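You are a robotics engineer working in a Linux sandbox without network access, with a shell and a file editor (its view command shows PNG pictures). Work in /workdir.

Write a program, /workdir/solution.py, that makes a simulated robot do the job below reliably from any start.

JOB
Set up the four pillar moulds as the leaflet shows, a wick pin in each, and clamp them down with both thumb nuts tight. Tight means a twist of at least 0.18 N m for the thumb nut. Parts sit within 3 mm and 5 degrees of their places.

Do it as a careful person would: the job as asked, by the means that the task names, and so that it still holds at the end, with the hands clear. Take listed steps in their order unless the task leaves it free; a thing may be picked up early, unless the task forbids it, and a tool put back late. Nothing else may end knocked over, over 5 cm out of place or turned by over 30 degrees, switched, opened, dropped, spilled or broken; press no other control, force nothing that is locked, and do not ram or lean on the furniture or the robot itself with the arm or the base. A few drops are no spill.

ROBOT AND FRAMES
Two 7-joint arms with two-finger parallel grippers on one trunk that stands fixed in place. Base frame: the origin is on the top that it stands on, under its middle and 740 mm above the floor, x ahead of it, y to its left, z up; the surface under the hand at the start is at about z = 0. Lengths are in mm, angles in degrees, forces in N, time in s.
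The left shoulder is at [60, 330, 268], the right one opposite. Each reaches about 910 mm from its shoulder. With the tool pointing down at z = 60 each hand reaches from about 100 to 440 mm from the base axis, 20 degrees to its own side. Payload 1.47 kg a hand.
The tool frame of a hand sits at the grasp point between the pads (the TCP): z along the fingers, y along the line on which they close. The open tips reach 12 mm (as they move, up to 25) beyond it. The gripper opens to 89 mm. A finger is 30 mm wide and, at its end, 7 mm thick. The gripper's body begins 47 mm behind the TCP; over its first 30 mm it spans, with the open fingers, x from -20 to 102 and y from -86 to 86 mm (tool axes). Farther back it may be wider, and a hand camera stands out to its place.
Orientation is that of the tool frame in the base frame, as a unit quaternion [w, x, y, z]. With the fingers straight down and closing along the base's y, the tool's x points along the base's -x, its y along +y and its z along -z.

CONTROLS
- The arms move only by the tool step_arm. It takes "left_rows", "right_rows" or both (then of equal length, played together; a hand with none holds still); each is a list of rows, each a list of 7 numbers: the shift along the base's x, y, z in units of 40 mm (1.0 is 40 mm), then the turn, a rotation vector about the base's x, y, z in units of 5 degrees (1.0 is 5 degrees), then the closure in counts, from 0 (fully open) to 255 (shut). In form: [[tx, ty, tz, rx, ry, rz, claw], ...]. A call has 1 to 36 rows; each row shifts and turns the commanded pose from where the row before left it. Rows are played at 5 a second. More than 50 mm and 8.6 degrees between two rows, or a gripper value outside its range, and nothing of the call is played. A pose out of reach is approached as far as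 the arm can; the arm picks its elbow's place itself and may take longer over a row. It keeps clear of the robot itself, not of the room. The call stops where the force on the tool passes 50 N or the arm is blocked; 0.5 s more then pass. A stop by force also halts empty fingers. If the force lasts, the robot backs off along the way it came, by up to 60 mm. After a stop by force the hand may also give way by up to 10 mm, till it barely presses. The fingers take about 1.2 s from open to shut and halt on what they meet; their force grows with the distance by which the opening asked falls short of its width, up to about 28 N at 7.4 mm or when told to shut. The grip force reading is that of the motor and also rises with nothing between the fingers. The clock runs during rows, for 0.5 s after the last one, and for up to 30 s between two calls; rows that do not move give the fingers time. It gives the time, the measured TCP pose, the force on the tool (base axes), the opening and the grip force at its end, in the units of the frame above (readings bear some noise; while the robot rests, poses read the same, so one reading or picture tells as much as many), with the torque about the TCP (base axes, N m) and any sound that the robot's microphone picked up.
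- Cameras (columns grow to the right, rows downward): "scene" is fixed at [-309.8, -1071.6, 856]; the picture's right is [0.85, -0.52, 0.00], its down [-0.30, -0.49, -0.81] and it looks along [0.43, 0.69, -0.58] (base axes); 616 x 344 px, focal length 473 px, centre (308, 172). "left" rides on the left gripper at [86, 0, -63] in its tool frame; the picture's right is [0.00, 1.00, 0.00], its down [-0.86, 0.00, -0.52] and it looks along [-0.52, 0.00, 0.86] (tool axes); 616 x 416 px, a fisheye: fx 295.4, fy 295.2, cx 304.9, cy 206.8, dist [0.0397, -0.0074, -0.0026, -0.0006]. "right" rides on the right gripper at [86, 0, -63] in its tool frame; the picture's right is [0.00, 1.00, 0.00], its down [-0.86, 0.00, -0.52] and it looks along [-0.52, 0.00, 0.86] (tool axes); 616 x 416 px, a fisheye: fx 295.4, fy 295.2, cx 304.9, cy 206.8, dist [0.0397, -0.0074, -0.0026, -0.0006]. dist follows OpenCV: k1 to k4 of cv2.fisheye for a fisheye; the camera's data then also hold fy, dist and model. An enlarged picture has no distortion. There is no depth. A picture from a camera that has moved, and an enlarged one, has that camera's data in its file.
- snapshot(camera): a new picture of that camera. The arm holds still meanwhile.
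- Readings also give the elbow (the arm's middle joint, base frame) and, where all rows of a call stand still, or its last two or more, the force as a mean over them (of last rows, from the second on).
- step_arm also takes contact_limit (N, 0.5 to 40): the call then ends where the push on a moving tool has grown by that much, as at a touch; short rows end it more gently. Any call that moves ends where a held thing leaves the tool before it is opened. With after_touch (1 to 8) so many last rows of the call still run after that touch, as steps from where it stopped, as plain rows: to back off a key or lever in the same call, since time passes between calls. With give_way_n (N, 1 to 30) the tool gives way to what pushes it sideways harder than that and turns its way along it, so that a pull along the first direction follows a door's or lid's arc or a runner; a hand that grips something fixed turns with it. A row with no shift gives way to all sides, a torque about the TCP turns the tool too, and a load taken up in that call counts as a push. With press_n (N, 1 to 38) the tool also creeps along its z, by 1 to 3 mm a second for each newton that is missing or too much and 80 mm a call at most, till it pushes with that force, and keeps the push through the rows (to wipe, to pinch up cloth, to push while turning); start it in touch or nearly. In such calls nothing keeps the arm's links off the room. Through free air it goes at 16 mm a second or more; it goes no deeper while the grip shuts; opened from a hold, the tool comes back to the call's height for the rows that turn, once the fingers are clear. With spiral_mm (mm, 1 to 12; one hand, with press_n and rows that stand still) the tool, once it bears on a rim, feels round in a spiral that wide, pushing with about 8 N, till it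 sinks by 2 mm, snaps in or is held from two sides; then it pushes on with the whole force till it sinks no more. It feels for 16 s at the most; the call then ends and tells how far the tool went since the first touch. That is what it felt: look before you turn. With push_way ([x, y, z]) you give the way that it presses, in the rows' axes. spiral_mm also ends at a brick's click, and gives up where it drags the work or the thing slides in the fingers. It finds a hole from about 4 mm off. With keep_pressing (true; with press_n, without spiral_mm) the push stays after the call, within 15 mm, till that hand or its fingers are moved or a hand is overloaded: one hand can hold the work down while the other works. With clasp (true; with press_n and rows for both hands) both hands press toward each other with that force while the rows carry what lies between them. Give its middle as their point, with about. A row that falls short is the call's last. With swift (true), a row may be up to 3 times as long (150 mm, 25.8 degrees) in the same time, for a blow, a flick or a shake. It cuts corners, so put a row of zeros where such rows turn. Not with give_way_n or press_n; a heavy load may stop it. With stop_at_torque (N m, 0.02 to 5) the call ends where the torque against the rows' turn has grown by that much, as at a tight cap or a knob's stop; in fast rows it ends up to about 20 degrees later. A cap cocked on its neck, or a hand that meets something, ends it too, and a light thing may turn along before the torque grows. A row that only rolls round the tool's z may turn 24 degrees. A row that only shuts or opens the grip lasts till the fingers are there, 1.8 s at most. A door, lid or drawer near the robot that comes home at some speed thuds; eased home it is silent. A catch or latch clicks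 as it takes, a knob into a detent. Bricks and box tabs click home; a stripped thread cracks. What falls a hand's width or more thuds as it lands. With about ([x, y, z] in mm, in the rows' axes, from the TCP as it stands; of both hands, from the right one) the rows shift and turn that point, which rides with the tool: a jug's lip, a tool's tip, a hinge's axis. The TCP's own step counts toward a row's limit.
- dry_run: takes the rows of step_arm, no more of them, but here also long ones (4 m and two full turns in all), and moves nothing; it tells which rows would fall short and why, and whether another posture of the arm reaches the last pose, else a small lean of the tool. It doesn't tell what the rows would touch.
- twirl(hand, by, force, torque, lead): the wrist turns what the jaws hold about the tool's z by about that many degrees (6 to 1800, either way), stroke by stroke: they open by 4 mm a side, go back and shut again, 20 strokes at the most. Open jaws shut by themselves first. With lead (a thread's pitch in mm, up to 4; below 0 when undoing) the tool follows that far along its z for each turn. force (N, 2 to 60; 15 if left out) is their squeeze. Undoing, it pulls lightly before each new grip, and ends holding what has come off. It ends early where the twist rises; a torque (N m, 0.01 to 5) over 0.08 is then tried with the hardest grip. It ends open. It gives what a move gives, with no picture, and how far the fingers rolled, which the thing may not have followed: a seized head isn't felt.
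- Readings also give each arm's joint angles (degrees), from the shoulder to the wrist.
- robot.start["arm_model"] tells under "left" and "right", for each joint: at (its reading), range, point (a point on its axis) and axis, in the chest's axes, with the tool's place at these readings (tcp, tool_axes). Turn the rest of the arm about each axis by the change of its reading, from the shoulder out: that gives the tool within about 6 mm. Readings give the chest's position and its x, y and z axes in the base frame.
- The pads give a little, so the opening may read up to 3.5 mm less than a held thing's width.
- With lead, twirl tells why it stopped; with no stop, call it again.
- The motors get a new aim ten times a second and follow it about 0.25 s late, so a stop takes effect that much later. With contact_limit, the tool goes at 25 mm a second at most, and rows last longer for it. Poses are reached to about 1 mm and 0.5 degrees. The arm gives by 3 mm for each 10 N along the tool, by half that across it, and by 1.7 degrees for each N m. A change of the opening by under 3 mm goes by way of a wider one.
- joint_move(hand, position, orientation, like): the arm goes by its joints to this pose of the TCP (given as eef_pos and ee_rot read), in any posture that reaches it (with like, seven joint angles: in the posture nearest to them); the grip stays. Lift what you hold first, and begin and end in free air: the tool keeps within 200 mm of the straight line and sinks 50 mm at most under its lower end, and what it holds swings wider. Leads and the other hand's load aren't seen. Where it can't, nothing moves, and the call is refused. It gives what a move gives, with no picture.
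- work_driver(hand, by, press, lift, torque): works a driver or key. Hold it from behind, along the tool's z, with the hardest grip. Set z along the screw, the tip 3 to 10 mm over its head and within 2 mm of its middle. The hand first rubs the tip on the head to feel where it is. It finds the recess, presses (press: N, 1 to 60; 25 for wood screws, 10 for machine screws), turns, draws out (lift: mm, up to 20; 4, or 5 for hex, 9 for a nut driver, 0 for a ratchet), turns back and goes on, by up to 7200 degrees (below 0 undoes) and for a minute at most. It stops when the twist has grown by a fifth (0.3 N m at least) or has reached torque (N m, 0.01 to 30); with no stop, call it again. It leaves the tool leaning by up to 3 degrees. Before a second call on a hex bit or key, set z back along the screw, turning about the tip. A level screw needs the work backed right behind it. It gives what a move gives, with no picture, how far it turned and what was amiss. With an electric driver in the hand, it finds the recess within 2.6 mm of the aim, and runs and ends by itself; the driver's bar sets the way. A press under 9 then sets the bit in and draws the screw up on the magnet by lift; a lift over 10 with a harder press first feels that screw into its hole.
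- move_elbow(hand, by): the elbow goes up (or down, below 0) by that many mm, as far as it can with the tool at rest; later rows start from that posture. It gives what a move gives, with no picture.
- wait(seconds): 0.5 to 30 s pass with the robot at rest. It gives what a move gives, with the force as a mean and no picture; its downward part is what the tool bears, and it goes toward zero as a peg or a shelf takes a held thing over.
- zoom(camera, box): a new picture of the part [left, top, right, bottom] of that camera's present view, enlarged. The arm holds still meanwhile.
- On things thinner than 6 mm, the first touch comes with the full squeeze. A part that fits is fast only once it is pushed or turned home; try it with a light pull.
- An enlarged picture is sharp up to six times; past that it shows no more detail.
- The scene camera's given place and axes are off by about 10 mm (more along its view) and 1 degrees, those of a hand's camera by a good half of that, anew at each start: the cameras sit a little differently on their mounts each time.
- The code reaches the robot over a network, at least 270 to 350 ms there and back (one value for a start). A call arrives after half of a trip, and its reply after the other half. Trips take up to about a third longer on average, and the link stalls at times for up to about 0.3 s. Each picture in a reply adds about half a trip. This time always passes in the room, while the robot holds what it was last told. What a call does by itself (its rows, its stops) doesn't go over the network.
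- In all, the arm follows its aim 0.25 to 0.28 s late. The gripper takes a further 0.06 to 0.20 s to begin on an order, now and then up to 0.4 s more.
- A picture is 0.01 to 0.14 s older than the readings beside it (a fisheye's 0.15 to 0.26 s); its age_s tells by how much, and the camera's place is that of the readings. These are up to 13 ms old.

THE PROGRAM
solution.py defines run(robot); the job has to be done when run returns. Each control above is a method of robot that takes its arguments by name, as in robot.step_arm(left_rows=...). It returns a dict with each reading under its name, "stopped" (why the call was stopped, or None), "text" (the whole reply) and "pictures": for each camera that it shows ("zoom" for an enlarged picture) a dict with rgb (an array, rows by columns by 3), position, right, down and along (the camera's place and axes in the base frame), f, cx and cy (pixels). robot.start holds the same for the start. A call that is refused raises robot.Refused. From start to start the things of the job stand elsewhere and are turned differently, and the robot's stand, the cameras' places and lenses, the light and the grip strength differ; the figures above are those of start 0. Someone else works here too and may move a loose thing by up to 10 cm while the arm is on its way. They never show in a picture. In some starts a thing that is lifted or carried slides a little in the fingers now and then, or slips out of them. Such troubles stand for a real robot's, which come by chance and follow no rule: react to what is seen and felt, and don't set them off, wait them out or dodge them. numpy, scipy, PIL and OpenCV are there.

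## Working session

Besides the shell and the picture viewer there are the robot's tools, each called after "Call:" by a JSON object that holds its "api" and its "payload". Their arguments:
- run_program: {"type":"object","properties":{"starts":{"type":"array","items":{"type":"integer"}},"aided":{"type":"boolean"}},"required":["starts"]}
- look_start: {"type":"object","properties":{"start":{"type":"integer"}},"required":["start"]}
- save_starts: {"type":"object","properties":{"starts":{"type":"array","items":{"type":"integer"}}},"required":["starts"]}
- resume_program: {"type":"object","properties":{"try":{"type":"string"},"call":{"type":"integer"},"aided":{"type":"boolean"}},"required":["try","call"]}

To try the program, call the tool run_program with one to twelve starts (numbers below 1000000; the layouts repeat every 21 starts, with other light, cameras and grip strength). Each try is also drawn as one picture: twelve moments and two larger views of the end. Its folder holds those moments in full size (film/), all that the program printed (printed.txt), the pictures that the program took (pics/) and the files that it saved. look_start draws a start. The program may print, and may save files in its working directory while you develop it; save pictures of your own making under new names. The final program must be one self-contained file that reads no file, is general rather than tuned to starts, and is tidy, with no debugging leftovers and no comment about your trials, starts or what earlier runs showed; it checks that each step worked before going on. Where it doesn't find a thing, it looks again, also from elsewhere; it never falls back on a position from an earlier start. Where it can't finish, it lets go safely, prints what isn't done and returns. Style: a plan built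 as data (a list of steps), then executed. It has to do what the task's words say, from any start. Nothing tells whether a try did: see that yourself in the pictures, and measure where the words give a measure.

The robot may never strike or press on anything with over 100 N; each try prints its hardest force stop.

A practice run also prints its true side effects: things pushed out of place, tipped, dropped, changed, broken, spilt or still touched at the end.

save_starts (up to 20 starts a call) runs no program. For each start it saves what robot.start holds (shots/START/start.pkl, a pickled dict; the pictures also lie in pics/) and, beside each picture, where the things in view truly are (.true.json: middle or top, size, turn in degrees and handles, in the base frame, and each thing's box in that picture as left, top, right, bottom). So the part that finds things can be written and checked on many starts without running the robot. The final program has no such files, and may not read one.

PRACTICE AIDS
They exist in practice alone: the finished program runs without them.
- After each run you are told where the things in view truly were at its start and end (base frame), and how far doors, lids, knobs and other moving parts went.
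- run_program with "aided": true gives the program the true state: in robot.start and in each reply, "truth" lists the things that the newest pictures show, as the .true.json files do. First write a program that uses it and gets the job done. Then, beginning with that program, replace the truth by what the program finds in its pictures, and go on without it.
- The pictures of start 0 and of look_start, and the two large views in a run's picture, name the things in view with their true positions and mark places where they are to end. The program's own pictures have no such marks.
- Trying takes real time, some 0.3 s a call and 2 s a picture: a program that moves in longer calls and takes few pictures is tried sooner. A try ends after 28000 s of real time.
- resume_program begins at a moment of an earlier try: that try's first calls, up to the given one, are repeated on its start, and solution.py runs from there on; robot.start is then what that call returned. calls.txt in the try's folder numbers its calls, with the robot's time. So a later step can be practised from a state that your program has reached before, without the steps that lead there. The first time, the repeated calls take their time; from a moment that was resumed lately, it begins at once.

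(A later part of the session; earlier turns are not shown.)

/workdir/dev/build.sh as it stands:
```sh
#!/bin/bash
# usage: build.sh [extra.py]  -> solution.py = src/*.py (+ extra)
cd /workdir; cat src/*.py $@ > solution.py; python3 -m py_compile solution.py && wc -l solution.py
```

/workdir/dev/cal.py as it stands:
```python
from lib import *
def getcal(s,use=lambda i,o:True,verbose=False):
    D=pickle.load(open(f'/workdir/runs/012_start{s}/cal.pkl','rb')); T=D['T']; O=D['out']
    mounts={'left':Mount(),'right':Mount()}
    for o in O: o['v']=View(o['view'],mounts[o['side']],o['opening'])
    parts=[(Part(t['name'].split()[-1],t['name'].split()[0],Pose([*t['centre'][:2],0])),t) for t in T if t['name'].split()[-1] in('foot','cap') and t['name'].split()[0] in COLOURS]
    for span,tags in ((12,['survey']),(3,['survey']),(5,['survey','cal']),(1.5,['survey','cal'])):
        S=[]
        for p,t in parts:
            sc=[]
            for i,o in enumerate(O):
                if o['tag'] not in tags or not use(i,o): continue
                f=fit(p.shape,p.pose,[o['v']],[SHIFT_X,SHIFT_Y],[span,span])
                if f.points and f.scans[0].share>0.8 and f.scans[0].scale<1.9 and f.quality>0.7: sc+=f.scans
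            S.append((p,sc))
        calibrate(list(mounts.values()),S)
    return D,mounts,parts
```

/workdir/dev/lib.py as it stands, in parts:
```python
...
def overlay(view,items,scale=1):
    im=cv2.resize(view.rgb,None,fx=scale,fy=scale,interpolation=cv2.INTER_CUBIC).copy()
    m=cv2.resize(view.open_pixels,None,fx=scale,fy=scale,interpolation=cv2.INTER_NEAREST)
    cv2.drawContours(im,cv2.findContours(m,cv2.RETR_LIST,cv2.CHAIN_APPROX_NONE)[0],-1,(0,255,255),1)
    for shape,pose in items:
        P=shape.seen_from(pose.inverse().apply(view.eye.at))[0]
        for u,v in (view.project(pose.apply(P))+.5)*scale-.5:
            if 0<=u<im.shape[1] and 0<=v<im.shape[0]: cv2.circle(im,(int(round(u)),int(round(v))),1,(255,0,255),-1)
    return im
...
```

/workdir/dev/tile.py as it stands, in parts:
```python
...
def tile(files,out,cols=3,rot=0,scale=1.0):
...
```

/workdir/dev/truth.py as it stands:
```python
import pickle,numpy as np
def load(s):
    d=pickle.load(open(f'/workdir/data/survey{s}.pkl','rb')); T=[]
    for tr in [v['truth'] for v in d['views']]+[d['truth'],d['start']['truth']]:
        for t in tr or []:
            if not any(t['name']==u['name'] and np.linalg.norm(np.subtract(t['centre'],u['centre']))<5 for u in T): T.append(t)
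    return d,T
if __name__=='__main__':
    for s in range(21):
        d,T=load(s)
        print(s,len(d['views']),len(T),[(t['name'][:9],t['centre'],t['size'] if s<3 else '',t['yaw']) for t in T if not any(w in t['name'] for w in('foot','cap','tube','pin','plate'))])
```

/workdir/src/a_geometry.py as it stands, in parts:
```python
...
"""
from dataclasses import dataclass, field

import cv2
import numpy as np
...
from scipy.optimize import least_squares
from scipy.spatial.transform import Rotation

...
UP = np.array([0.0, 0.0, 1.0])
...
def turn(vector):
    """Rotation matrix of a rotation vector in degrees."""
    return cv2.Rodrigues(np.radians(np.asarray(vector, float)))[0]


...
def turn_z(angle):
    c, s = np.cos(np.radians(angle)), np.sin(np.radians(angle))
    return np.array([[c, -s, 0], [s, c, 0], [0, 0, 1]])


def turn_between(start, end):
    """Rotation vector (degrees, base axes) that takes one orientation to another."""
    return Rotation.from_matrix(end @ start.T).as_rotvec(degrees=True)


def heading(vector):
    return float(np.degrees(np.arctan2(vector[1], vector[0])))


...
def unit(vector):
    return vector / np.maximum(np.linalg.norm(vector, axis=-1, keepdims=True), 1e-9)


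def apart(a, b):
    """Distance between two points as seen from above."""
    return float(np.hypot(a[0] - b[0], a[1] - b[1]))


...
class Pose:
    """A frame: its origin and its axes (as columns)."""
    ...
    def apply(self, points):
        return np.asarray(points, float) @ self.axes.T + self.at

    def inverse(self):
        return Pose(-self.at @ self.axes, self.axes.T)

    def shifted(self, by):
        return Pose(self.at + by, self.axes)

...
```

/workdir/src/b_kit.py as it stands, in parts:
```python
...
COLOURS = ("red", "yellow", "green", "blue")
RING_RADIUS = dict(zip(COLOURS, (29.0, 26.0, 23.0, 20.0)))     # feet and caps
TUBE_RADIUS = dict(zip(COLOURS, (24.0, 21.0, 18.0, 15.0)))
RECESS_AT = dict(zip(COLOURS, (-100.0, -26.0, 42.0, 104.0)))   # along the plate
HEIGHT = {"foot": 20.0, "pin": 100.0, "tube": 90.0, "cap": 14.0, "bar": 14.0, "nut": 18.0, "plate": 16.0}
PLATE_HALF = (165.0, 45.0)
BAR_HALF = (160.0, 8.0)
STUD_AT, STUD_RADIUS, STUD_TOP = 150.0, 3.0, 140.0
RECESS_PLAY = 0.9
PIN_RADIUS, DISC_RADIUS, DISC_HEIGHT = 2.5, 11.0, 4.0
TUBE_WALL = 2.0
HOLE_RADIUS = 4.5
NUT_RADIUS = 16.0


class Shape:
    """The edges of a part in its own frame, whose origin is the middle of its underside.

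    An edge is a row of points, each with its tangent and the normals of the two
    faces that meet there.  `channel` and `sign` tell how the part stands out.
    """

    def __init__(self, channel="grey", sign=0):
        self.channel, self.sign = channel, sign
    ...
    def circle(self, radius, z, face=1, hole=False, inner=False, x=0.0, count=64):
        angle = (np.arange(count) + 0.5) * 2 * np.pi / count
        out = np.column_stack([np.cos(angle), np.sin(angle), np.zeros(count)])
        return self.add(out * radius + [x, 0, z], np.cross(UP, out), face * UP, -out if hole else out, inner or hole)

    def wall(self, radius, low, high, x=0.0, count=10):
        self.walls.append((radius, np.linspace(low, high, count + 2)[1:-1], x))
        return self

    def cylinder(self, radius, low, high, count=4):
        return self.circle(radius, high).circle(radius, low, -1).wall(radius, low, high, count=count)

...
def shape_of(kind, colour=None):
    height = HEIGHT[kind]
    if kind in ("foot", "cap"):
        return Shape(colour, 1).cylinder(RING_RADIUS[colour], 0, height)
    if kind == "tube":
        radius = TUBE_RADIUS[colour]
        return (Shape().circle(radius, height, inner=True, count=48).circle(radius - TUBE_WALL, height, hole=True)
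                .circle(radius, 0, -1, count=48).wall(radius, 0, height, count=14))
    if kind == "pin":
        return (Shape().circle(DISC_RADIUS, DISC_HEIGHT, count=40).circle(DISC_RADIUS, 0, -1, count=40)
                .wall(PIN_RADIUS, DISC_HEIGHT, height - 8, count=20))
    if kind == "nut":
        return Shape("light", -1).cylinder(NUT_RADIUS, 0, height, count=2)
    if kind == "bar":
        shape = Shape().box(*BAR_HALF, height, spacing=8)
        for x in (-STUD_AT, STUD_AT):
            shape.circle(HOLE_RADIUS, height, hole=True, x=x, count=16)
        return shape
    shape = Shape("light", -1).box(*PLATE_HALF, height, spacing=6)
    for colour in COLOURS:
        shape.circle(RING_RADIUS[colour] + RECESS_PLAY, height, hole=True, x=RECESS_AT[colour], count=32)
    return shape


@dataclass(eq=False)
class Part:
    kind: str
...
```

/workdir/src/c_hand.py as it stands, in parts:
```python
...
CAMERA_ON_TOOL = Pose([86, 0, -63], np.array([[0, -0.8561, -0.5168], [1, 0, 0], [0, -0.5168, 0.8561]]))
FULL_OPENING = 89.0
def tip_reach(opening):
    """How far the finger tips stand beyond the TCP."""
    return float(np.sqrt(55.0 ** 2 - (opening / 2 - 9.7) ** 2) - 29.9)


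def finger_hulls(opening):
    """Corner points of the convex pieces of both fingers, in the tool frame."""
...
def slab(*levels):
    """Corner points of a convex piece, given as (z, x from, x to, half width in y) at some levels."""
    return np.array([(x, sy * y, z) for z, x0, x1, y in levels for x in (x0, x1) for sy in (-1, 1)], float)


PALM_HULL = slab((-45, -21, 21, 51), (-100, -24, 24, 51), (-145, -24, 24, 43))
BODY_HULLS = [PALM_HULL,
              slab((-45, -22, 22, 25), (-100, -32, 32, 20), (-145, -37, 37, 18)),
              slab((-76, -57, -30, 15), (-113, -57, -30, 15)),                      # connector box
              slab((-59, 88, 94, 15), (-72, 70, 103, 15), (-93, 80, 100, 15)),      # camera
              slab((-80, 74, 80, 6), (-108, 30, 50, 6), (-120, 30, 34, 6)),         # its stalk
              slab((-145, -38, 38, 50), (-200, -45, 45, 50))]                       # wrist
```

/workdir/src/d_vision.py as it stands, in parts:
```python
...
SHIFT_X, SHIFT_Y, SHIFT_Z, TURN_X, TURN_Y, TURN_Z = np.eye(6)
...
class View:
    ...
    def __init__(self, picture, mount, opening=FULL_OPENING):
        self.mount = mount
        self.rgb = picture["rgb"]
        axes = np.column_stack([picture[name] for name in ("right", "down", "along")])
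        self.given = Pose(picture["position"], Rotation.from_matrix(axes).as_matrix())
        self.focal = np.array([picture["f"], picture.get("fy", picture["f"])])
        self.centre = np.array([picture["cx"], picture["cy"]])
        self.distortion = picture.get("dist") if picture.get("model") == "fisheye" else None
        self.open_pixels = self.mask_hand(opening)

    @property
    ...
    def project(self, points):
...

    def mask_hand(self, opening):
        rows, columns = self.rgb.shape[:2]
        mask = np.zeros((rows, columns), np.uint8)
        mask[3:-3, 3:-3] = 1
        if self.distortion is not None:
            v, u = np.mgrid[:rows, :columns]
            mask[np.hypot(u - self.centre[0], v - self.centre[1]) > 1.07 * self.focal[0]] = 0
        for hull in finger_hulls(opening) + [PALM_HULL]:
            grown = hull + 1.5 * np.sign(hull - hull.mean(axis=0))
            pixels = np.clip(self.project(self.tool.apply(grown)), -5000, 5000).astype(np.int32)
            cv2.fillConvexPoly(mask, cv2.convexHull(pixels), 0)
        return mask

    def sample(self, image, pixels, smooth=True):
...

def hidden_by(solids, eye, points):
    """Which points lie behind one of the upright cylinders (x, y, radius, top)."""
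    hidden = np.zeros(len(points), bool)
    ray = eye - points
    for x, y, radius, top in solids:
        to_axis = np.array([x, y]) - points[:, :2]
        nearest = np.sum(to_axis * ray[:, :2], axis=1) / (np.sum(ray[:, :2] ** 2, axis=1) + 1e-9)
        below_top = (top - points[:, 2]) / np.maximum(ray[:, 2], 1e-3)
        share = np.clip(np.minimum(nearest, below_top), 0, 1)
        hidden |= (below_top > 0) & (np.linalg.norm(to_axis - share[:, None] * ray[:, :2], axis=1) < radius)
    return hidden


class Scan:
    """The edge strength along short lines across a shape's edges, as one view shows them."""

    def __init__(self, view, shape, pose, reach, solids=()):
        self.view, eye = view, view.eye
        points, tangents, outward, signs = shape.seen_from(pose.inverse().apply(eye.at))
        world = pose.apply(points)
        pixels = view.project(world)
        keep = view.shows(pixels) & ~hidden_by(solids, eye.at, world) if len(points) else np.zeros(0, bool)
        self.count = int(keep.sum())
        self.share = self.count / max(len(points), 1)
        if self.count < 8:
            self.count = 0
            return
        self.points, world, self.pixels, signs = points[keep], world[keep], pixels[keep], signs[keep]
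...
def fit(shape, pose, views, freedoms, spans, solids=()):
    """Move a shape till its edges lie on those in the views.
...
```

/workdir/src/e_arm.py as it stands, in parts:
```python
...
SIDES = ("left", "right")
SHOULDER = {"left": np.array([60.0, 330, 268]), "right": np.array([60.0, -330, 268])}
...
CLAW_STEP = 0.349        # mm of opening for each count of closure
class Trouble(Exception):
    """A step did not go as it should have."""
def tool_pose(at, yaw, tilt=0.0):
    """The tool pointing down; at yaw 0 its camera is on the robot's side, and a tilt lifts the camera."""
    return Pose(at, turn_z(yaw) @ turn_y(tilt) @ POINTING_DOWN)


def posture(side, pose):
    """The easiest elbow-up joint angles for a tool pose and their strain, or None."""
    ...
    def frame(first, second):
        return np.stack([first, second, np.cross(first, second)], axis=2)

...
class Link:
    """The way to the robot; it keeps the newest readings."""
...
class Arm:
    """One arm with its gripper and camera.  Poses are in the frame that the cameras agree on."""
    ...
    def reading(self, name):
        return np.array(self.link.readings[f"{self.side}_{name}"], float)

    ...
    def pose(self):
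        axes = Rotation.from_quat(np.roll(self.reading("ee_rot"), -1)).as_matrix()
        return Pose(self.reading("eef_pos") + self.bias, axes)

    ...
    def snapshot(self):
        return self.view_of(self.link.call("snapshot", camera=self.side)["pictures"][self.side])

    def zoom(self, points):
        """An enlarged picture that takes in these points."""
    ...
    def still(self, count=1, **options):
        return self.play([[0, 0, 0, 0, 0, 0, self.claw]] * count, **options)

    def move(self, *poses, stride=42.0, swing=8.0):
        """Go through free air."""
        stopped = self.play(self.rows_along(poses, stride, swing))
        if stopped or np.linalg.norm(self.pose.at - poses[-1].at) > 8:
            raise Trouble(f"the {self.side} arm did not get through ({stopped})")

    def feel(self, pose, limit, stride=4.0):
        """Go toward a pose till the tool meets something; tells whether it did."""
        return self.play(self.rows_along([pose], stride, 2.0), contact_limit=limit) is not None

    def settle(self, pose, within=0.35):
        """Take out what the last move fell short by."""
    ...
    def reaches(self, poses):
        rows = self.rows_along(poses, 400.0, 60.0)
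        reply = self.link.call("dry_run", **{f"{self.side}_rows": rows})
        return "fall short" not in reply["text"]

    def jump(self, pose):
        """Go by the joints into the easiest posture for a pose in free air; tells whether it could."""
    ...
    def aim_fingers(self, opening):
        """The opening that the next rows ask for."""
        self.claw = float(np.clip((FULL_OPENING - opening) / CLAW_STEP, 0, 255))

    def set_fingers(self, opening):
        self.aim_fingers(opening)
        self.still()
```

View /tmp/t.png

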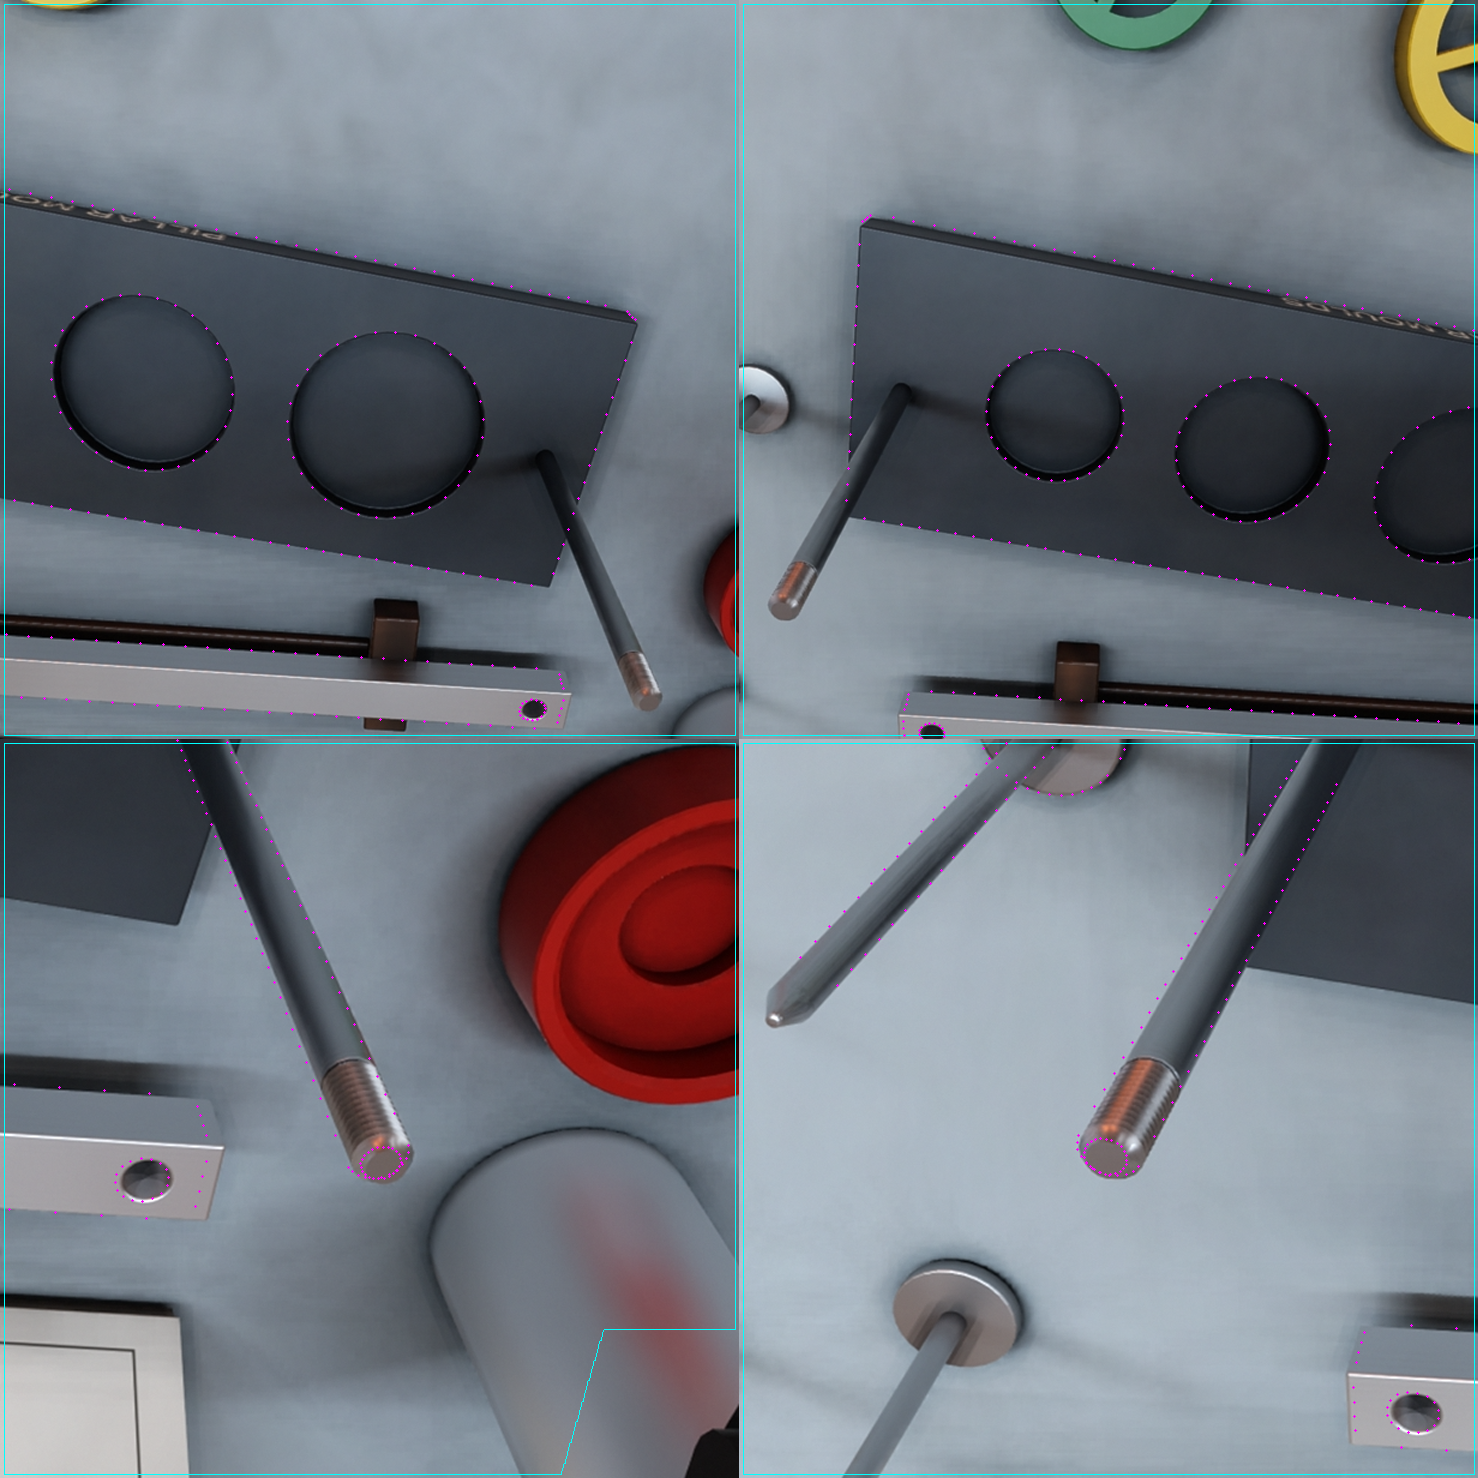

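```bash
cd /workdir
python3 - <<'E'
s=open('/workdir/src/b_kit.py').read()
s=s.replace("BAR_HALF = (160.0, 8.0)","BAR_HALF = (162.0, 8.0)").replace("HOLE_RADIUS = 4.5","HOLE_RADIUS = 4.0")
s=s.replace("NUT_RADIUS = 16.0\n","""NUT_RADIUS = 16.0
SEAT_Z = {"foot": 10.0, "pin": 16.0, "tube": 20.0, "cap": 102.0, "bar": 116.0, "nut": 130.0}     # underside, in place
ENTRY_Z = {"foot": 16.0, "pin": 20.0, "tube": 30.0, "cap": 111.0, "bar": 140.0, "nut": 140.0}   # where it begins to fit
GRIP_Z = {"foot": 8.0, "pin": 70.0, "tube": 62.0, "cap": 2.5, "bar": 2.5, "nut": 4.0}            # finger tips, on the part
""")
s=s.replace("Shape(colour, 1).cylinder(RING_RADIUS[colour], 0, height)","Shape(colour, 1).cylinder(RING_RADIUS[colour] - 0.1, 0, height)")
s=s.replace('''    if kind == "nut":
        return Shape("light"''','''    if kind == "nut":
        return Shape("light"''')
s=s.replace('''@dataclass(eq=False)
class Part:''','''STUD_SHAPE = Shape().circle(2.0, 0, inner=True, count=24).circle(STUD_RADIUS, -1.5, count=24).wall(STUD_RADIUS, -24, -2)


@dataclass(eq=False)
class Part:''')
s=s.rstrip('\n')+'''

    def blocks(self):
        """The room that it takes up."""
        at, yaw = self.pose.at, self.pose.yaw
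        if self.kind == "plate":
            return [Block(at, 0, self.height, PLATE_HALF, yaw)] \\
                + [Block(self.pose.apply([x, 0, 0]), STUD_RADIUS, STUD_TOP) for x in (-STUD_AT, STUD_AT)]
        top = self.pose.apply(self.shape.samples[:, 0])[:, 2].max()
        if self.kind == "bar":
            return [Block(self.pose.apply(UP * self.height / 2), 0, top, BAR_HALF, yaw)]
        tip = self.pose.apply(UP * self.height)
        body = Block((at + tip) / 2, self.radius, max(top, tip[2]), (apart(at, tip) / 2, 0), heading(tip - at))
        return [body, Block(at, DISC_RADIUS, top)] if self.kind == "pin" else [body]

    def hulls(self):
        """Corner points of its convex pieces, in its own frame."""
        rim = self.shape.samples[:, 0]
        if self.kind == "pin":
            return [rim, np.concatenate([rim * [0.25, 0.25, 0] + UP * z for z in (0, self.height)])]
        return [rim]


'''
open('/workdir/src/b_kit.py','w').write(s)
s=open('/workdir/src/a_geometry.py').read()
s=s.rstrip('\n')+'''


def outside(*gaps):
    """Distance from a box, given the signed distances from its faces; below zero inside."""
    gaps = np.stack(np.broadcast_arrays(*gaps))
    return np.linalg.norm(np.maximum(gaps, 0), axis=0) + np.minimum(gaps.max(axis=0), 0)


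@dataclass
class Block:
    """A solid from the table up to `top`, on a rectangle that is rounded out by `radius`."""
    at: np.ndarray
    radius: float
    top: float
    half: tuple = (0, 0)
    yaw: float = 0.0

    def beside(self, points):
        local = np.abs((points[..., :2] - self.at[:2]) @ turn_z(self.yaw)[:2, :2]) - self.half
        return outside(local[..., 0], local[..., 1]) - self.radius

    def distance(self, points):
        return outside(self.beside(points), points[..., 2] - self.top)


def surface(hulls, spacing):
    """Points all over the convex hulls of these sets of corners."""
    points = []
    for corners in hulls:
        for a, b, c in corners[ConvexHull(corners).simplices]:
            count = int(np.linalg.norm([a - b, b - c, c - a], axis=1).max() / spacing * 1.5) + 1
            u, v = np.triu_indices(count + 1)
            points.append(a + np.outer(u / count, b - a) + np.outer(1 - v / count, c - a))
    points = np.concatenate(points)
    return points[np.unique(np.rint(points / spacing), axis=0, return_index=True)[1]]


'''
s=s.replace("from scipy.spatial.transform","from scipy.spatial import ConvexHull\nfrom scipy.spatial.transform").replace("from dataclasses import dataclass, field\n","from dataclasses import dataclass, field\nfrom functools import lru_cache\n")
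open('/workdir/src/a_geometry.py','w').write(s)
s=open('/workdir/src/c_hand.py').read()
s=s.replace("slab((-145, -38, 38, 50), (-200, -45, 45, 50))]                       # wrist","slab((-145, -38, 38, 50), (-270, -45, 45, 50))]                       # wrist")
s=s.rstrip('\n')+'''


@lru_cache
def hand_points(opening, spacing):
    return surface(finger_hulls(opening) + BODY_HULLS, spacing)


'''
open('/workdir/src/c_hand.py','w').write(s)
s=open('/workdir/src/d_vision.py').read()
a=s.index('def hidden_by'); b=s.index('class Scan')
s=s[:a]+'''def hidden_by(blocks, eye, points):
    """Which points lie behind one of the blocks."""
    hidden = np.zeros(len(points), bool)
    ray = eye - points
    for block in blocks:
        below_top = (block.top - points[:, 2]) / np.maximum(ray[:, 2], 1e-3)
        nearest = np.sum((block.at - points)[:, :2] * ray[:, :2], axis=1) / (np.sum(ray[:, :2] ** 2, axis=1) + 1e-9)
        for share in (np.minimum(nearest, below_top), below_top):
            hidden |= (below_top > 0.005) & (block.beside(points + np.clip(share, 0.005, 1)[:, None] * ray) < 0)
    return hidden


'''+s[b:]
s=s.replace("solids","blocks")
s=s.replace('''        for hull in finger_hulls(opening) + [PALM_HULL]:
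            grown = hull + 1.5 * np.sign(hull - hull.mean(axis=0))
            pixels = np.clip(self.project(self.tool.apply(grown)), -5000, 5000).astype(np.int32)
            cv2.fillConvexPoly(mask, cv2.convexHull(pixels), 0)
        return mask
''','''        return self.blank(mask, finger_hulls(opening) + [PALM_HULL], self.tool)

    def blank(self, mask, hulls, pose, margin=1.2):
        for hull in hulls:
            grown = hull + margin * np.sign(hull - hull.mean(axis=0))
            pixels = np.clip(self.project(pose.apply(grown)), -5000, 5000).astype(np.int32)
            cv2.fillConvexPoly(mask, cv2.convexHull(pixels), 0)
        return mask
''')
s=s.replace("        self.open_pixels = self.mask_hand(opening)\n","        self.opening = opening\n        self.open_pixels = self.mask_hand()\n").replace("def mask_hand(self, opening):","def mask_hand(self):").replace("finger_hulls(opening) + [PALM_HULL], self.tool","finger_hulls(self.opening) + [PALM_HULL], self.tool")
open('/workdir/src/d_vision.py','w').write(s.rstrip('\n')+'\n\n\n')
E
cat > src/g_scene.py <<'E'
# ------------------------------------------------------ room, routes and grasps

ROBOT_BLOCKS = [Block(np.zeros(3), 52, 48), Block(np.array([5.0, 0, 0]), 12, 125, (38, 18)),     # mast
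                *(Block(at, radius, top) for at in SHOULDER.values() for radius, top in ((64, 16), (48, 330)))]
LEAFLET_HALF, LEAFLET_TOP, LEAFLET_LEAN = 177.0, 285.0, 28.0
TILTS = (0, 10, -10, 20, -20, 30)
LEAST_ROOM = 3.0
SAFE_Z = 118.0       # finger tips at this height pass over every loose part


class Scene:
    """Where everything is."""

    def __init__(self, parts, leaflet, clutter):
        self.parts, self.leaflet, self.clutter = parts, leaflet, clutter
        self.plate = self.of_kind("plate")[0]

    def of_kind(self, kind):
        return [part for part in self.parts if part.kind == kind]

    def blocks(self, without=()):
        return [block for part in self.parts if part not in without for block in part.blocks()]

    def room(self, points, blocks):
        """The least distance from these points to anything that they could meet."""
        low, high = points.min(axis=0), points.max(axis=0)
        middle, span = (low + high) / 2, np.linalg.norm((high - low)[:2]) / 2
        near = [block for block in [*blocks, *ROBOT_BLOCKS] if block.top > low[2] - 1 and block.beside(middle) < span + 30]
        back, along, up = self.leaflet.inverse().apply(points).T
        lean = np.radians(LEAFLET_LEAN)
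        leaflet = outside(up * np.sin(lean) - back * np.cos(lean), np.abs(along) - LEAFLET_HALF, up - LEAFLET_TOP)
        return float(min(30, leaflet.min(), self.clutter.distance(points).min(),
                         *(block.distance(points).min() for block in near)))


def tool_yaw(pose):
    return heading(pose.axes[:, 1]) - 90


def spin(side, pose):
    """The tool's yaw against its arm's direction; the wrist cannot turn through 0."""
    return (tool_yaw(pose) - heading(pose.at - SHOULDER[side])) % 360


def arc(side, start, goal, height, pull):
    """Poses that go up, swing about the arm's base, drawn in by `pull`, and come down."""
    ends = np.array([(apart(pose.at, SHOULDER[side]), heading(pose.at - SHOULDER[side]), spin(side, pose),
                      max(pose.at[2], height)) for pose in (start, goal)])
    leans = [turn_z(-tool_yaw(pose)) @ pose.axes for pose in (start, goal)]
    lean = turn_between(*leans)
    outward, around, twist, rise = ends[1] - ends[0]
    length = np.linalg.norm([abs(outward) + 3.2 * pull, np.radians(around) * ends[:, 0].max(), rise])
    count = int(max(length / 36, np.hypot(around + twist, np.linalg.norm(lean)) / 7)) + 2
    poses = []
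    for share in np.interp(np.arange(count + 1), [0, 1, count - 1, count], [0, 0.5 / (count - 1), 1 - 0.5 / (count - 1), 1]):
        radius, direction, own, z = ends[0] + share * (ends[1] - ends[0])
        at = SHOULDER[side] * [1, 1, 0] + turn_z(direction) @ [radius - pull * np.sin(np.pi * share), 0, z]
        poses.append(Pose(at, turn_z(direction + own) @ turn(share * lean) @ leans[0]))
    return poses + [goal]


def routes(scene, side, start, goal, body, without=()):
    """Ways from one pose to another on which the hand and its load (`body`) touch nothing, the shortest first."""
    blocks = scene.blocks(without)
    lowest = STUD_TOP + 12 - min(pose.apply(body)[:, 2].min() - pose.at[2] for pose in (start, goal))
    at_ends = min(12, *(scene.room(pose.apply(body), blocks) - 1 for pose in (start, goal)))
    for height, pull in ((0, 0), (0, 70), (290, 0), (290, 70), (360, 0), (290, 150), (360, 100), (420, 60)):
        poses = arc(side, start, goal, max(height, lowest), pull)
        if all(posture(side, pose) for pose in poses[::2]) \
                and all(scene.room(pose.apply(body), blocks) >= at_ends for pose in poses):
            yield poses


def grip_pose(part, pose, yaw, tilt):
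    """The tool's pose when it holds a part that stands at `pose`."""
    tool = tool_pose(pose.at, yaw, tilt)
    tips = tool.axes[:, 2] * (tip_reach(2 * part.radius) + 0.4)
    corner = 15 * abs(tool.axes[2, 0])
    return tool.shifted(UP * (GRIP_Z[part.kind] + corner) - tips + min(part.height / 3, 12) * tool.axes[:, 2] * [1, 1, 0])


def open_width(part, play):
    return min(FULL_OPENING, round(2 * part.radius + 2 * play))


@dataclass
class Grasp:
    part: Part
    side: str
    pick: Pose       # the tool where it takes the part
    drop: Pose       # and where it lets go
    cost: float


def tool_options(scene, part, pose, side, tilt, play):
    """Tool poses with room and reach to grip a part at a pose, each with its cost."""
    blocks = [block for block in scene.blocks([part]) if apart(block.at, pose.at) > 4 or max(block.half) > 20]
    hands = [hand_points(open_width(part, gap), 5) for gap in (0, play)]
    yaws = (pose.yaw, pose.yaw + 180) if part.kind == "bar" else range(0, 360, 10)
    options = []
    for yaw in yaws:
        tool = grip_pose(part, pose, yaw, tilt)
        fits = [posture(side, Pose([*tool.at[:2], z], tool.axes)) for z in (tool.at[2], tool.at[2] + 160)]
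        if 8 < spin(side, tool) < 352 and all(fits):
            room = min(scene.room(tool.apply(points), blocks) for points in hands)
            if room >= LEAST_ROOM:
                options.append((tool, max(20 - room, 0) ** 2 / 8 + 0.06 * max(strain for _, strain in fits)))
    return options


def grasps(scene, part, seat, busy=None):
    """Ways to take a part from where it is to a seat, the best first.  `busy` is the side now at work."""
    found = []
    for tilt in TILTS:
        if found and min(grasp.cost for grasp in found) < 0.8 * abs(tilt):
            continue
        for side in SIDES:
            picks = tool_options(scene, part, part.pose, side, tilt, 7)
            drops = tool_options(scene, part, seat, side, tilt, 5) if picks else []
            for pick, pick_cost in picks if drops else ():
                costs = [cost + 0.015 * abs(spin(side, drop) - spin(side, pick)) for drop, cost in drops]
                total = pick_cost + min(costs) + 0.8 * abs(tilt) + 2 * (side != busy)
                found.append(Grasp(part, side, pick, drops[np.argmin(costs)][0], total))
    return sorted(found, key=lambda grasp: grasp.cost)


E
cat > /tmp/a.py <<'E'
import sys; sys.path.insert(0,'/workdir/dev')
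from lib import *
class NoClutter:
    def distance(s,p): return 715-p[:,0]
d,T=load(1)
TUB=dict(zip(('widest','wide','slim','slimmest'),COLOURS))
def mk(t):
    w=t['name'].split(); k=w[-1]; c=TUB.get(w[0]) if k=='tube' else w[0] if k in('foot','cap') else None
    return Part(k,c,Pose([*t['centre'][:2],0],turn_z(t['yaw'])))
parts=[mk(t) for t in T]
sc=Scene(parts,Pose([535,110,0]),NoClutter())
print(len(hand_points(60,5)),len(hand_points(60,10)))
for k in('foot','pin','tube','cap'):
    for c,p in zip(COLOURS,sc.of_kind(k)):
        t0=time.time(); seat=sc.plate.pose@Pose([RECESS_AT[c],0,SEAT_Z[k]])
        G=grasps(sc,p,seat)
        g=G[0]; t1=time.time()
        r=next(routes(sc,g.side,g.pick.shifted(UP*100),g.drop.shifted(UP*40),hand_points(50,10),[p]),None)
        print(p,len(G),g.side,round(g.cost,1),round(tool_yaw(g.pick)),round(tool_yaw(g.drop)),round(180-g.pick.lean),g.pick.at,round(t1-t0,2),len(r) if r else None,round(time.time()-t1,2))
        p.pose=seat
E
python3 /tmp/a.py
```

```text
5903 1420
red foot 39 left 15.6 30 40 10 [451.69 349.67  32.27] 1.79 8 0.04
yellow foot 67 right 3.3 -100 -120 0 [213.   351.    31.03] 1.0 12 0.01
green foot 32 left 2.4 -50 -90 0 [366.   348.    31.87] 0.67 13 0.01
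blue foot 82 left 20.4 -160 -240 10 [348.09 451.94  34.76] 2.49 19 0.02
pin 46 left 2.3 80 -260 0 [389.   -92.    95.03] 0.88 13 0.01
pin 69 right 2.5 -80 -60 0 [ 424.   -184.     95.03] 0.71 14 0.01
pin 68 left 2.4 -100 -90 0 [ 503.   -122.     95.03] 0.68 10 0.01
pin 70 left 4.4 -120 -120 0 [ 511.   -178.     95.03] 0.64 10 0.01
red tube 34 left 3.1 -240 -260 0 [526.   352.    85.61] 0.46 9 0.01
yellow tube 35 left 2.7 -20 -70 0 [426.   457.    86.33] 0.49 13 0.01
green tube 31 right 12.6 -220 -240 10 [ 71.71 225.56  89.1 ] 1.94 14 0.01
blue tube 70 right 2.6 -40 -80 0 [236.   184.    87.24] 1.33 11 0.01
red cap 69 left 2.2 -150 -110 0 [ 292.  -189.    24.5] 0.71 17 0.01
yellow cap 58 right 2.0 -110 -120 0 [276.   113.    25.53] 1.29 7 0.01
green cap 69 right 2.2 -60 -70 0 [262.    16.    26.37] 1.15 7 0.01
```

```bash
cd /workdir; python3 - <<'E'
s=open('/workdir/src/b_kit.py').read()
a=s.index('class Shape'); b=s.index('STUD_SHAPE')
s=s[:a]+'''OUTLINE, CREASE, DETAIL = range(3)     # an edge counts in the outline only, wherever it shows, or only from close by


class Shape:
    """The edges of a part in its own frame, whose origin is the middle of its underside.

    An edge is a row of points, each with its tangent and the normals of the two
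    faces that meet there.  `channel` and `sign` tell how the outline stands out.
    """

    def __init__(self, channel="grey", sign=0):
        self.channel, self.sign = channel, sign
        self.samples = np.zeros((0, 4, 3))
        self.roles = np.zeros(0, int)
        self.walls = []

    def add(self, points, tangents, face_a, face_b, role):
        rows = np.stack(np.broadcast_arrays(points, tangents, face_a, face_b), axis=1)
        self.samples = np.concatenate([self.samples, rows])
        self.roles = np.concatenate([self.roles, np.full(len(rows), role)])
        return self

    def circle(self, radius, z, role=OUTLINE, face=1, x=0.0, count=64):
        angle = (np.arange(count) + 0.5) * 2 * np.pi / count
        out = np.column_stack([np.cos(angle), np.sin(angle), np.zeros(count)])
        return self.add(out * radius + [x, 0, z], np.cross(UP, out), face * UP, out, role)

    def hole(self, radius, z, role=CREASE, x=0.0, count=48):
        self.circle(radius, z, role, x=x, count=count).samples[-count:, 3] = UP
        return self

    def wall(self, radius, low, high, count=10):
        self.walls.append((radius, np.linspace(low, high, count + 2)[1:-1]))
        return self

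    def cylinder(self, radius, height, count=4):
        return self.circle(radius, height, DETAIL).circle(radius, 0, face=-1).wall(radius, 0, height, count)

    def box(self, half_x, half_y, height, spacing, role):
        half, eye = np.array([half_x, half_y, height / 2]), np.eye(3)
        for along in range(3):
            a, b = (along + 1) % 3, (along + 2) % 3
            count = max(4, int(2 * half[along] / spacing))
            row = np.outer(np.linspace(-1, 1, count + 2)[1:-1] * half[along], eye[along]) + UP * height / 2
            for face_a in (eye[a], -eye[a]):
                for face_b in (eye[b], -eye[b]):
                    self.add(row + (face_a + face_b) * half, eye[along], face_a, face_b, role)
        return self

    def seen_from(self, eye, close):
        """Points, tangents, outward directions and contrast signs of the edges that show."""
        points, tangents, face_a, face_b = self.samples.transpose(1, 0, 2)
        front_a, front_b = (np.sum((eye - points) * face, axis=1) > 0 for face in (face_a, face_b))
        outline = front_a != front_b
        shown = outline | front_a & ((self.roles == CREASE) | (self.roles == DETAIL) & close)
        rows = [(points[shown], tangents[shown], (face_a + face_b)[shown], self.sign * outline[shown])]
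        distance = np.hypot(*eye[:2])
        for radius, heights in self.walls:
            for side in (-1, 1) if distance > 1.3 * radius else ():
                angle = np.arctan2(eye[1], eye[0]) + side * np.arccos(radius / distance)
                out = np.tile([np.cos(angle), np.sin(angle), 0], (len(heights), 1))
                rows.append((out * radius + np.outer(heights, UP), np.tile(UP, (len(heights), 1)),
                             out, np.full(len(heights), self.sign)))
        return [np.concatenate(column) for column in zip(*rows)]


def shape_of(kind, colour=None):
    height = HEIGHT[kind]
    if kind in ("foot", "cap"):
        radius = RING_RADIUS[colour]
        mouth = radius - (3.0 if kind == "foot" else 7.0)
        return Shape(colour, 1).cylinder(radius - 0.1, height).hole(mouth, height, DETAIL)
    if kind == "tube":
        radius = TUBE_RADIUS[colour]
        return (Shape().circle(radius - 0.1, height, CREASE, count=48).hole(radius - TUBE_WALL, height, count=64)
                .circle(radius, 0, face=-1, count=48).wall(radius, 0, height, count=14))
    if kind == "pin":
        return (Shape().circle(DISC_RADIUS, DISC_HEIGHT, DETAIL, count=40).circle(DISC_RADIUS, 0, face=-1, count=40)
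                .wall(PIN_RADIUS, DISC_HEIGHT, height - 8, count=20))
    if kind == "nut":
        return Shape("light", -1).cylinder(NUT_RADIUS, height, count=2)
    if kind == "bar":
        shape = Shape().box(*BAR_HALF, height, 8, DETAIL)
        for x in (-STUD_AT, STUD_AT):
            shape.hole(HOLE_RADIUS, height, x=x, count=16)
        return shape
    shape = Shape("light", -1).box(*PLATE_HALF, height, 6, OUTLINE)
    for colour in COLOURS:
        shape.hole(RING_RADIUS[colour] + RECESS_PLAY, height, x=RECESS_AT[colour])
    return shape


'''+s[b:]
s=s.replace("Shape().circle(2.0, 0, inner=True, count=24).circle","Shape().hole(2.0, 0, count=24).circle")
open('/workdir/src/b_kit.py','w').write(s)
s=open('/workdir/src/d_vision.py').read()
s=s.replace("shape.seen_from(pose.inverse().apply(eye.at))","shape.seen_from(\n            pose.inverse().apply(eye.at), np.linalg.norm(eye.at - pose.at) < 0.7 * view.focal[0])")
open('/workdir/src/d_vision.py','w').write(s)
s=open('/workdir/dev/lib.py').read()
s=s.replace("shape.seen_from(pose.inverse().apply(view.eye.at))","shape.seen_from(pose.inverse().apply(view.eye.at),np.linalg.norm(view.eye.at-pose.at)<.7*view.focal[0])")
open('/workdir/dev/lib.py','w').write(s)
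E
cat > src/h_job.py <<'E'
# ------------------------------------------------------------------- the work

MIRROR = {"left": 1, "right": -1}
SURVEY = [(430, 130, 20), (350, 0, 90), (170, 100, 170), (330, 250, 180), (450, 430, -30), (330, 520, 200)]


def camera_pose(at, yaw, tilt):
    """The tool pose that puts its camera at a point."""
    tool = tool_pose(np.zeros(3), yaw, tilt)
    return tool.shifted(at - tool.apply(CAMERA_ON_TOOL.at))


def outline(part, pose):
    return pose.apply(np.concatenate(part.hulls()))


class Job:
    def __init__(self, robot):
        self.link = Link(robot)
        self.arms = {side: Arm(self.link, side) for side in SIDES}
        self.busy = None
        self.scene = None
        self.load = self.hold = None       # the part in the hand, and its pose in the tool frame

    # -- getting about

    def rest_pose(self, side):
        return tool_pose([200, 700 * MIRROR[side], 380], -110 * MIRROR[side])

    def park(self, side):
        arm = self.arms[side]
        gate = SHOULDER[side] * [1, 1, 0] + 380 * unit((arm.pose.at - SHOULDER[side]) * [1, 1, 0]) + UP * 380
        if arm.pose.at[2] < 340:
            self.travel(arm, tool_pose(gate, tool_yaw(arm.pose)))
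        if not arm.jump(self.rest_pose(side)):
            raise Trouble(f"the {side} arm found no way aside")

    def use(self, side):
        if self.busy not in (None, side):
            self.park(self.busy)
        self.busy = side
        return self.arms[side]

    def body(self, arm):
        points = hand_points(round(max(arm.opening, FULL_OPENING - CLAW_STEP * arm.claw)), 10)
        return np.vstack([points, self.hold.apply(surface(self.load.hulls(), 8))]) if self.load else points

    def travel(self, arm, goal):
        for poses in routes(self.scene, arm.side, arm.pose, goal, self.body(arm), [self.load]):
            if arm.reaches(poses[::1 + len(poses) // 24] + [goal]):
                return arm.move(*poses)
        raise Trouble(f"the {arm.side} arm found no route")

    # -- taking and placing

    def take(self, grasp):
        part, arm = grasp.part, self.use(grasp.side)
        tips = part.pose.at[2] + GRIP_Z[part.kind]
        arm.aim_fingers(open_width(part, 7))
        self.travel(arm, grasp.pick.shifted(UP * max(SAFE_Z - tips, part.height + 15 - GRIP_Z[part.kind])))
        view = arm.snapshot()
        freedoms, spans = ([SHIFT_X, SHIFT_Y, TURN_Z], [4, 4, 1]) if part.kind == "bar" else ([SHIFT_X, SHIFT_Y], [4, 4])
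        found = fit(part.shape, part.pose, [view], freedoms, spans, self.scene.blocks([part]))
        log("see", part, found.pose.at - part.pose.at, found.quality, view=view, items=[(part.shape, found.pose)])
        pick = found.pose @ part.pose.inverse() @ grasp.pick
        part.pose = found.pose
        above = pick.shifted(UP * (part.height + 8 - GRIP_Z[part.kind]))
        arm.move(above)
        arm.settle(above, 0.6)
        if arm.feel(pick, 6):
            raise Trouble(f"the fingers met something at the {part}")
        arm.set_fingers(0)
        log("grip", arm.opening, arm.reading("finger_force"), arm.pose.at - pick.at, arm.reading("ft_force"))
        if abs(arm.opening + 1.2 - 2 * part.radius) > 3.2:
            raise Trouble(f"the fingers did not get hold of the {part}")
        self.load, self.hold = part, arm.pose.inverse() @ part.pose
        self.hold.at[1] = 0
        arm.move(arm.pose.shifted(UP * 12), stride=6)
        return arm

    def measure_load(self, arm, views):
        """Find how the part sits in the fingers now."""
        part, tool = self.load, views[0].tool
        pose = tool @ self.hold
        across = tool.axes[:, 1]
        rock = [*np.cross(np.radians(across), pose.at - tool.apply(UP * 12)), *across]
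        freedoms = [[*tool.axes[:, 0], 0, 0, 0], [*tool.axes[:, 2], 0, 0, 0], rock, [*across, 0, 0, 0]]
        found = fit(part.shape, pose, views, freedoms, [3, 5, 4, 0])
        hold = tool.inverse() @ found.pose
        log("hold", hold.at - self.hold.at, turn_between(self.hold.axes, hold.axes), found.quality, view=views[0], items=[(part.shape, found.pose)])
        self.hold = hold
        views[0].blank(views[0].open_pixels, part.hulls(), found.pose)

    def tool_for(self, seat, like):
        """The tool pose near `like` that brings the load upright onto a seat."""
        held = like @ self.hold
        lean = np.cross(held.axes[:, 2], UP)
        upright = turn(unit(lean) * held.lean) @ held.axes
        return Pose(seat.at, seat.axes if self.load.kind == "bar" else upright) @ self.hold.inverse()

    def set_in(self, arm, seat, drop, support):
        part = self.load
        kind = part.kind
        stack = max([ENTRY_Z[kind]] + [block.top for block in self.scene.blocks([part]) if apart(block.at, seat.at) < 4 and max(block.half) < 20])
        self.travel(arm, drop.shifted(UP * (stack + 20 - seat.at[2])))
        view = arm.zoom(np.vstack([outline(part, arm.pose @ self.hold), outline(part, seat.shifted(UP * (ENTRY_Z[kind] - SEAT_Z[kind])))]))
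        self.measure_load(arm, [view])
        shape, pose = support
        found = fit(shape, pose, [view], [SHIFT_X, SHIFT_Y], [2.5, 2.5], [b for b in self.scene.blocks([part]) if apart(b.at, pose.at) > 1 or b.top < pose.at[2] + 25 and kind == "cap"])
        log("seat", found.pose.at - pose.at, found.quality, found.points, view=view, items=[(shape, found.pose)])
        seat = seat.shifted(found.pose.at - pose.at)
        seated = self.tool_for(seat, drop)
        ready = seated.shifted(UP * (ENTRY_Z[kind] - SEAT_Z[kind] + 3))
        arm.move(Pose([*ready.at[:2], arm.pose.at[2] - 8], ready.axes), ready, stride=25)
        arm.settle(ready)
        log("ready", arm.pose.at - ready.at, turn_between(ready.axes, arm.pose.axes))
        touched = arm.feel(seated.shifted(-UP * 6), 5, 2.5)
        log("touch", touched, arm.pose.at - seated.at, arm.reading("ft_force"), self.link.readings["text"][:150])
        if kind == "nut":
            return seat
        if arm.pose.at[2] - seated.at[2] > 1.5:
            arm.still(2, press_n=10, spiral_mm=4, push_way=[0, 0, -1])
            log("spiral", arm.pose.at - seated.at, arm.reading("ft_force"), self.link.readings["text"][:400])
        return seat

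    def let_go(self, arm):
        part = self.load
        part.pose = arm.pose @ self.hold
        self.load = None
        arm.set_fingers(open_width(part, 5))
        arm.move(arm.pose.shifted(UP * (part.height - GRIP_Z[part.kind] + 6)), stride=12)
        arm.move(arm.pose.shifted(UP * 25))

    def check(self, arm, part):
        view = arm.zoom(outline(part, part.pose))
        found = fit(part.shape, part.pose, [view], [SHIFT_X, SHIFT_Y, SHIFT_Z, TURN_X, TURN_Y], [2, 2, 3, 0, 0], self.scene.blocks([part]))
        log("check", self.scene.plate.pose.inverse().apply(found.pose.at), found.pose.lean, found.quality, view=view, items=[(part.shape, found.pose)])


E
cat > dev/dbg.py <<'E'
import pickle
np.set_printoptions(precision=2,suppress=True,linewidth=200)
_N=[0]
def log(*a,view=None,items=()):
    tag=''
    if view is not None:
        _N[0]+=1; tag='[%03d]'%_N[0]
        im=view.rgb.copy()
        cv2.drawContours(im,cv2.findContours(view.open_pixels,cv2.RETR_LIST,cv2.CHAIN_APPROX_NONE)[0],-1,(0,255,255),1)
        for shape,pose in items:
            P=shape.seen_from(pose.inverse().apply(view.eye.at),np.linalg.norm(view.eye.at-pose.at)<.7*view.focal[0])[0]
            if len(P):
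              for u,v in view.project(pose.apply(P)):
                if 0<=u<im.shape[1] and 0<=v<im.shape[0]: cv2.circle(im,(int(round(u)),int(round(v))),1,(255,0,255),-1)
        cv2.putText(im,tag+str(a[0]),(5,20),0,.7,(255,255,0),2)
        cv2.imwrite('o%03d.jpg'%_N[0],im[...,::-1])
        pickle.dump((view,items),open('v%03d.pkl'%_N[0],'wb')) if 0 else None
    open('log.txt','a').write(' '.join(str(round(x,2)) if isinstance(x,float) else str(x) for x in (*a,tag))+'\n')
E
cat > dev/x2.py <<'E'
class NoClutter:
    def distance(s,p): return np.minimum(715-p[:,0],outside(510-p[:,1],p[:,2]-300))
TUB=dict(zip(('widest','wide','slim','slimmest'),COLOURS))
def run(robot):
    job=Job(robot); arms=job.arms
    T=[('plate',None,394,106,0,-96),('foot','red',454,351),('foot','yellow',213,351),('foot','green',366,348),('foot','blue',351,453),('pin',None,389,-92),('pin',None,424,-184),('pin',None,503,-122),('pin',None,511,-178),
       ('tube','red',526,352),('tube','yellow',426,457),('tube','green',70,227),('tube','blue',236,184),('cap','red',292,-189),('cap','yellow',276,113),('cap','green',262,16),('cap','blue',448,-246),('bar',None,499,115,14,-90),('nut',None,622,364),('nut',None,174,0)]
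    parts=[Part(t[0],t[1],Pose([t[2]-.4,t[3]-.9,t[4] if len(t)>4 else 0],turn_z(t[5] if len(t)>4 else 0))) for t in T]
    sc=job.scene=Scene(parts,Pose([541,110,0]),NoClutter())
    sc.plate.pose=Pose([393.61,104.89,0],turn_z(-96.12))
    arms['left'].mount.error=np.array([-2.2,0.12,3.51,-0.2,0.25,-0.16,0.14,0.26,-0.27]); arms['right'].mount.error=np.array([-0.29,3.34,-13.83,-0.4,-0.23,-0.07,-0.1,-0.21,0.19])
    for a in arms.values(): p=a.pose; a.move(Pose([*p.at[:2],max(350,p.at[2])],p.axes))
    job.park('right'); job.busy='left'
    done={}
    for k in('foot','pin','tube','cap'):
        for i,c in enumerate(COLOURS):
            p=sc.of_kind(k)[i]; seat=sc.plate.pose@Pose([RECESS_AT[c],0,SEAT_Z[k]])
            sup=sc.plate if k=='foot' else done['tube' if k=='cap' else 'foot',c]
            if k!='foot': seat.at[:2]=sup.pose.at[:2]
            g=grasps(sc,p,seat,job.busy)[0]; log('==',p,g.side,g.cost,180-g.pick.lean,job.link.readings['time'])
            arm=job.take(g); seat=job.set_in(arm,seat,g.drop,(sup.shape,sup.pose)); job.let_go(arm); job.check(arm,p)
            p.pose=seat; done[k,c]=p
E
dev/build.sh dev/dbg.py dev/x2.py
```

```text
1053 solution.py
```

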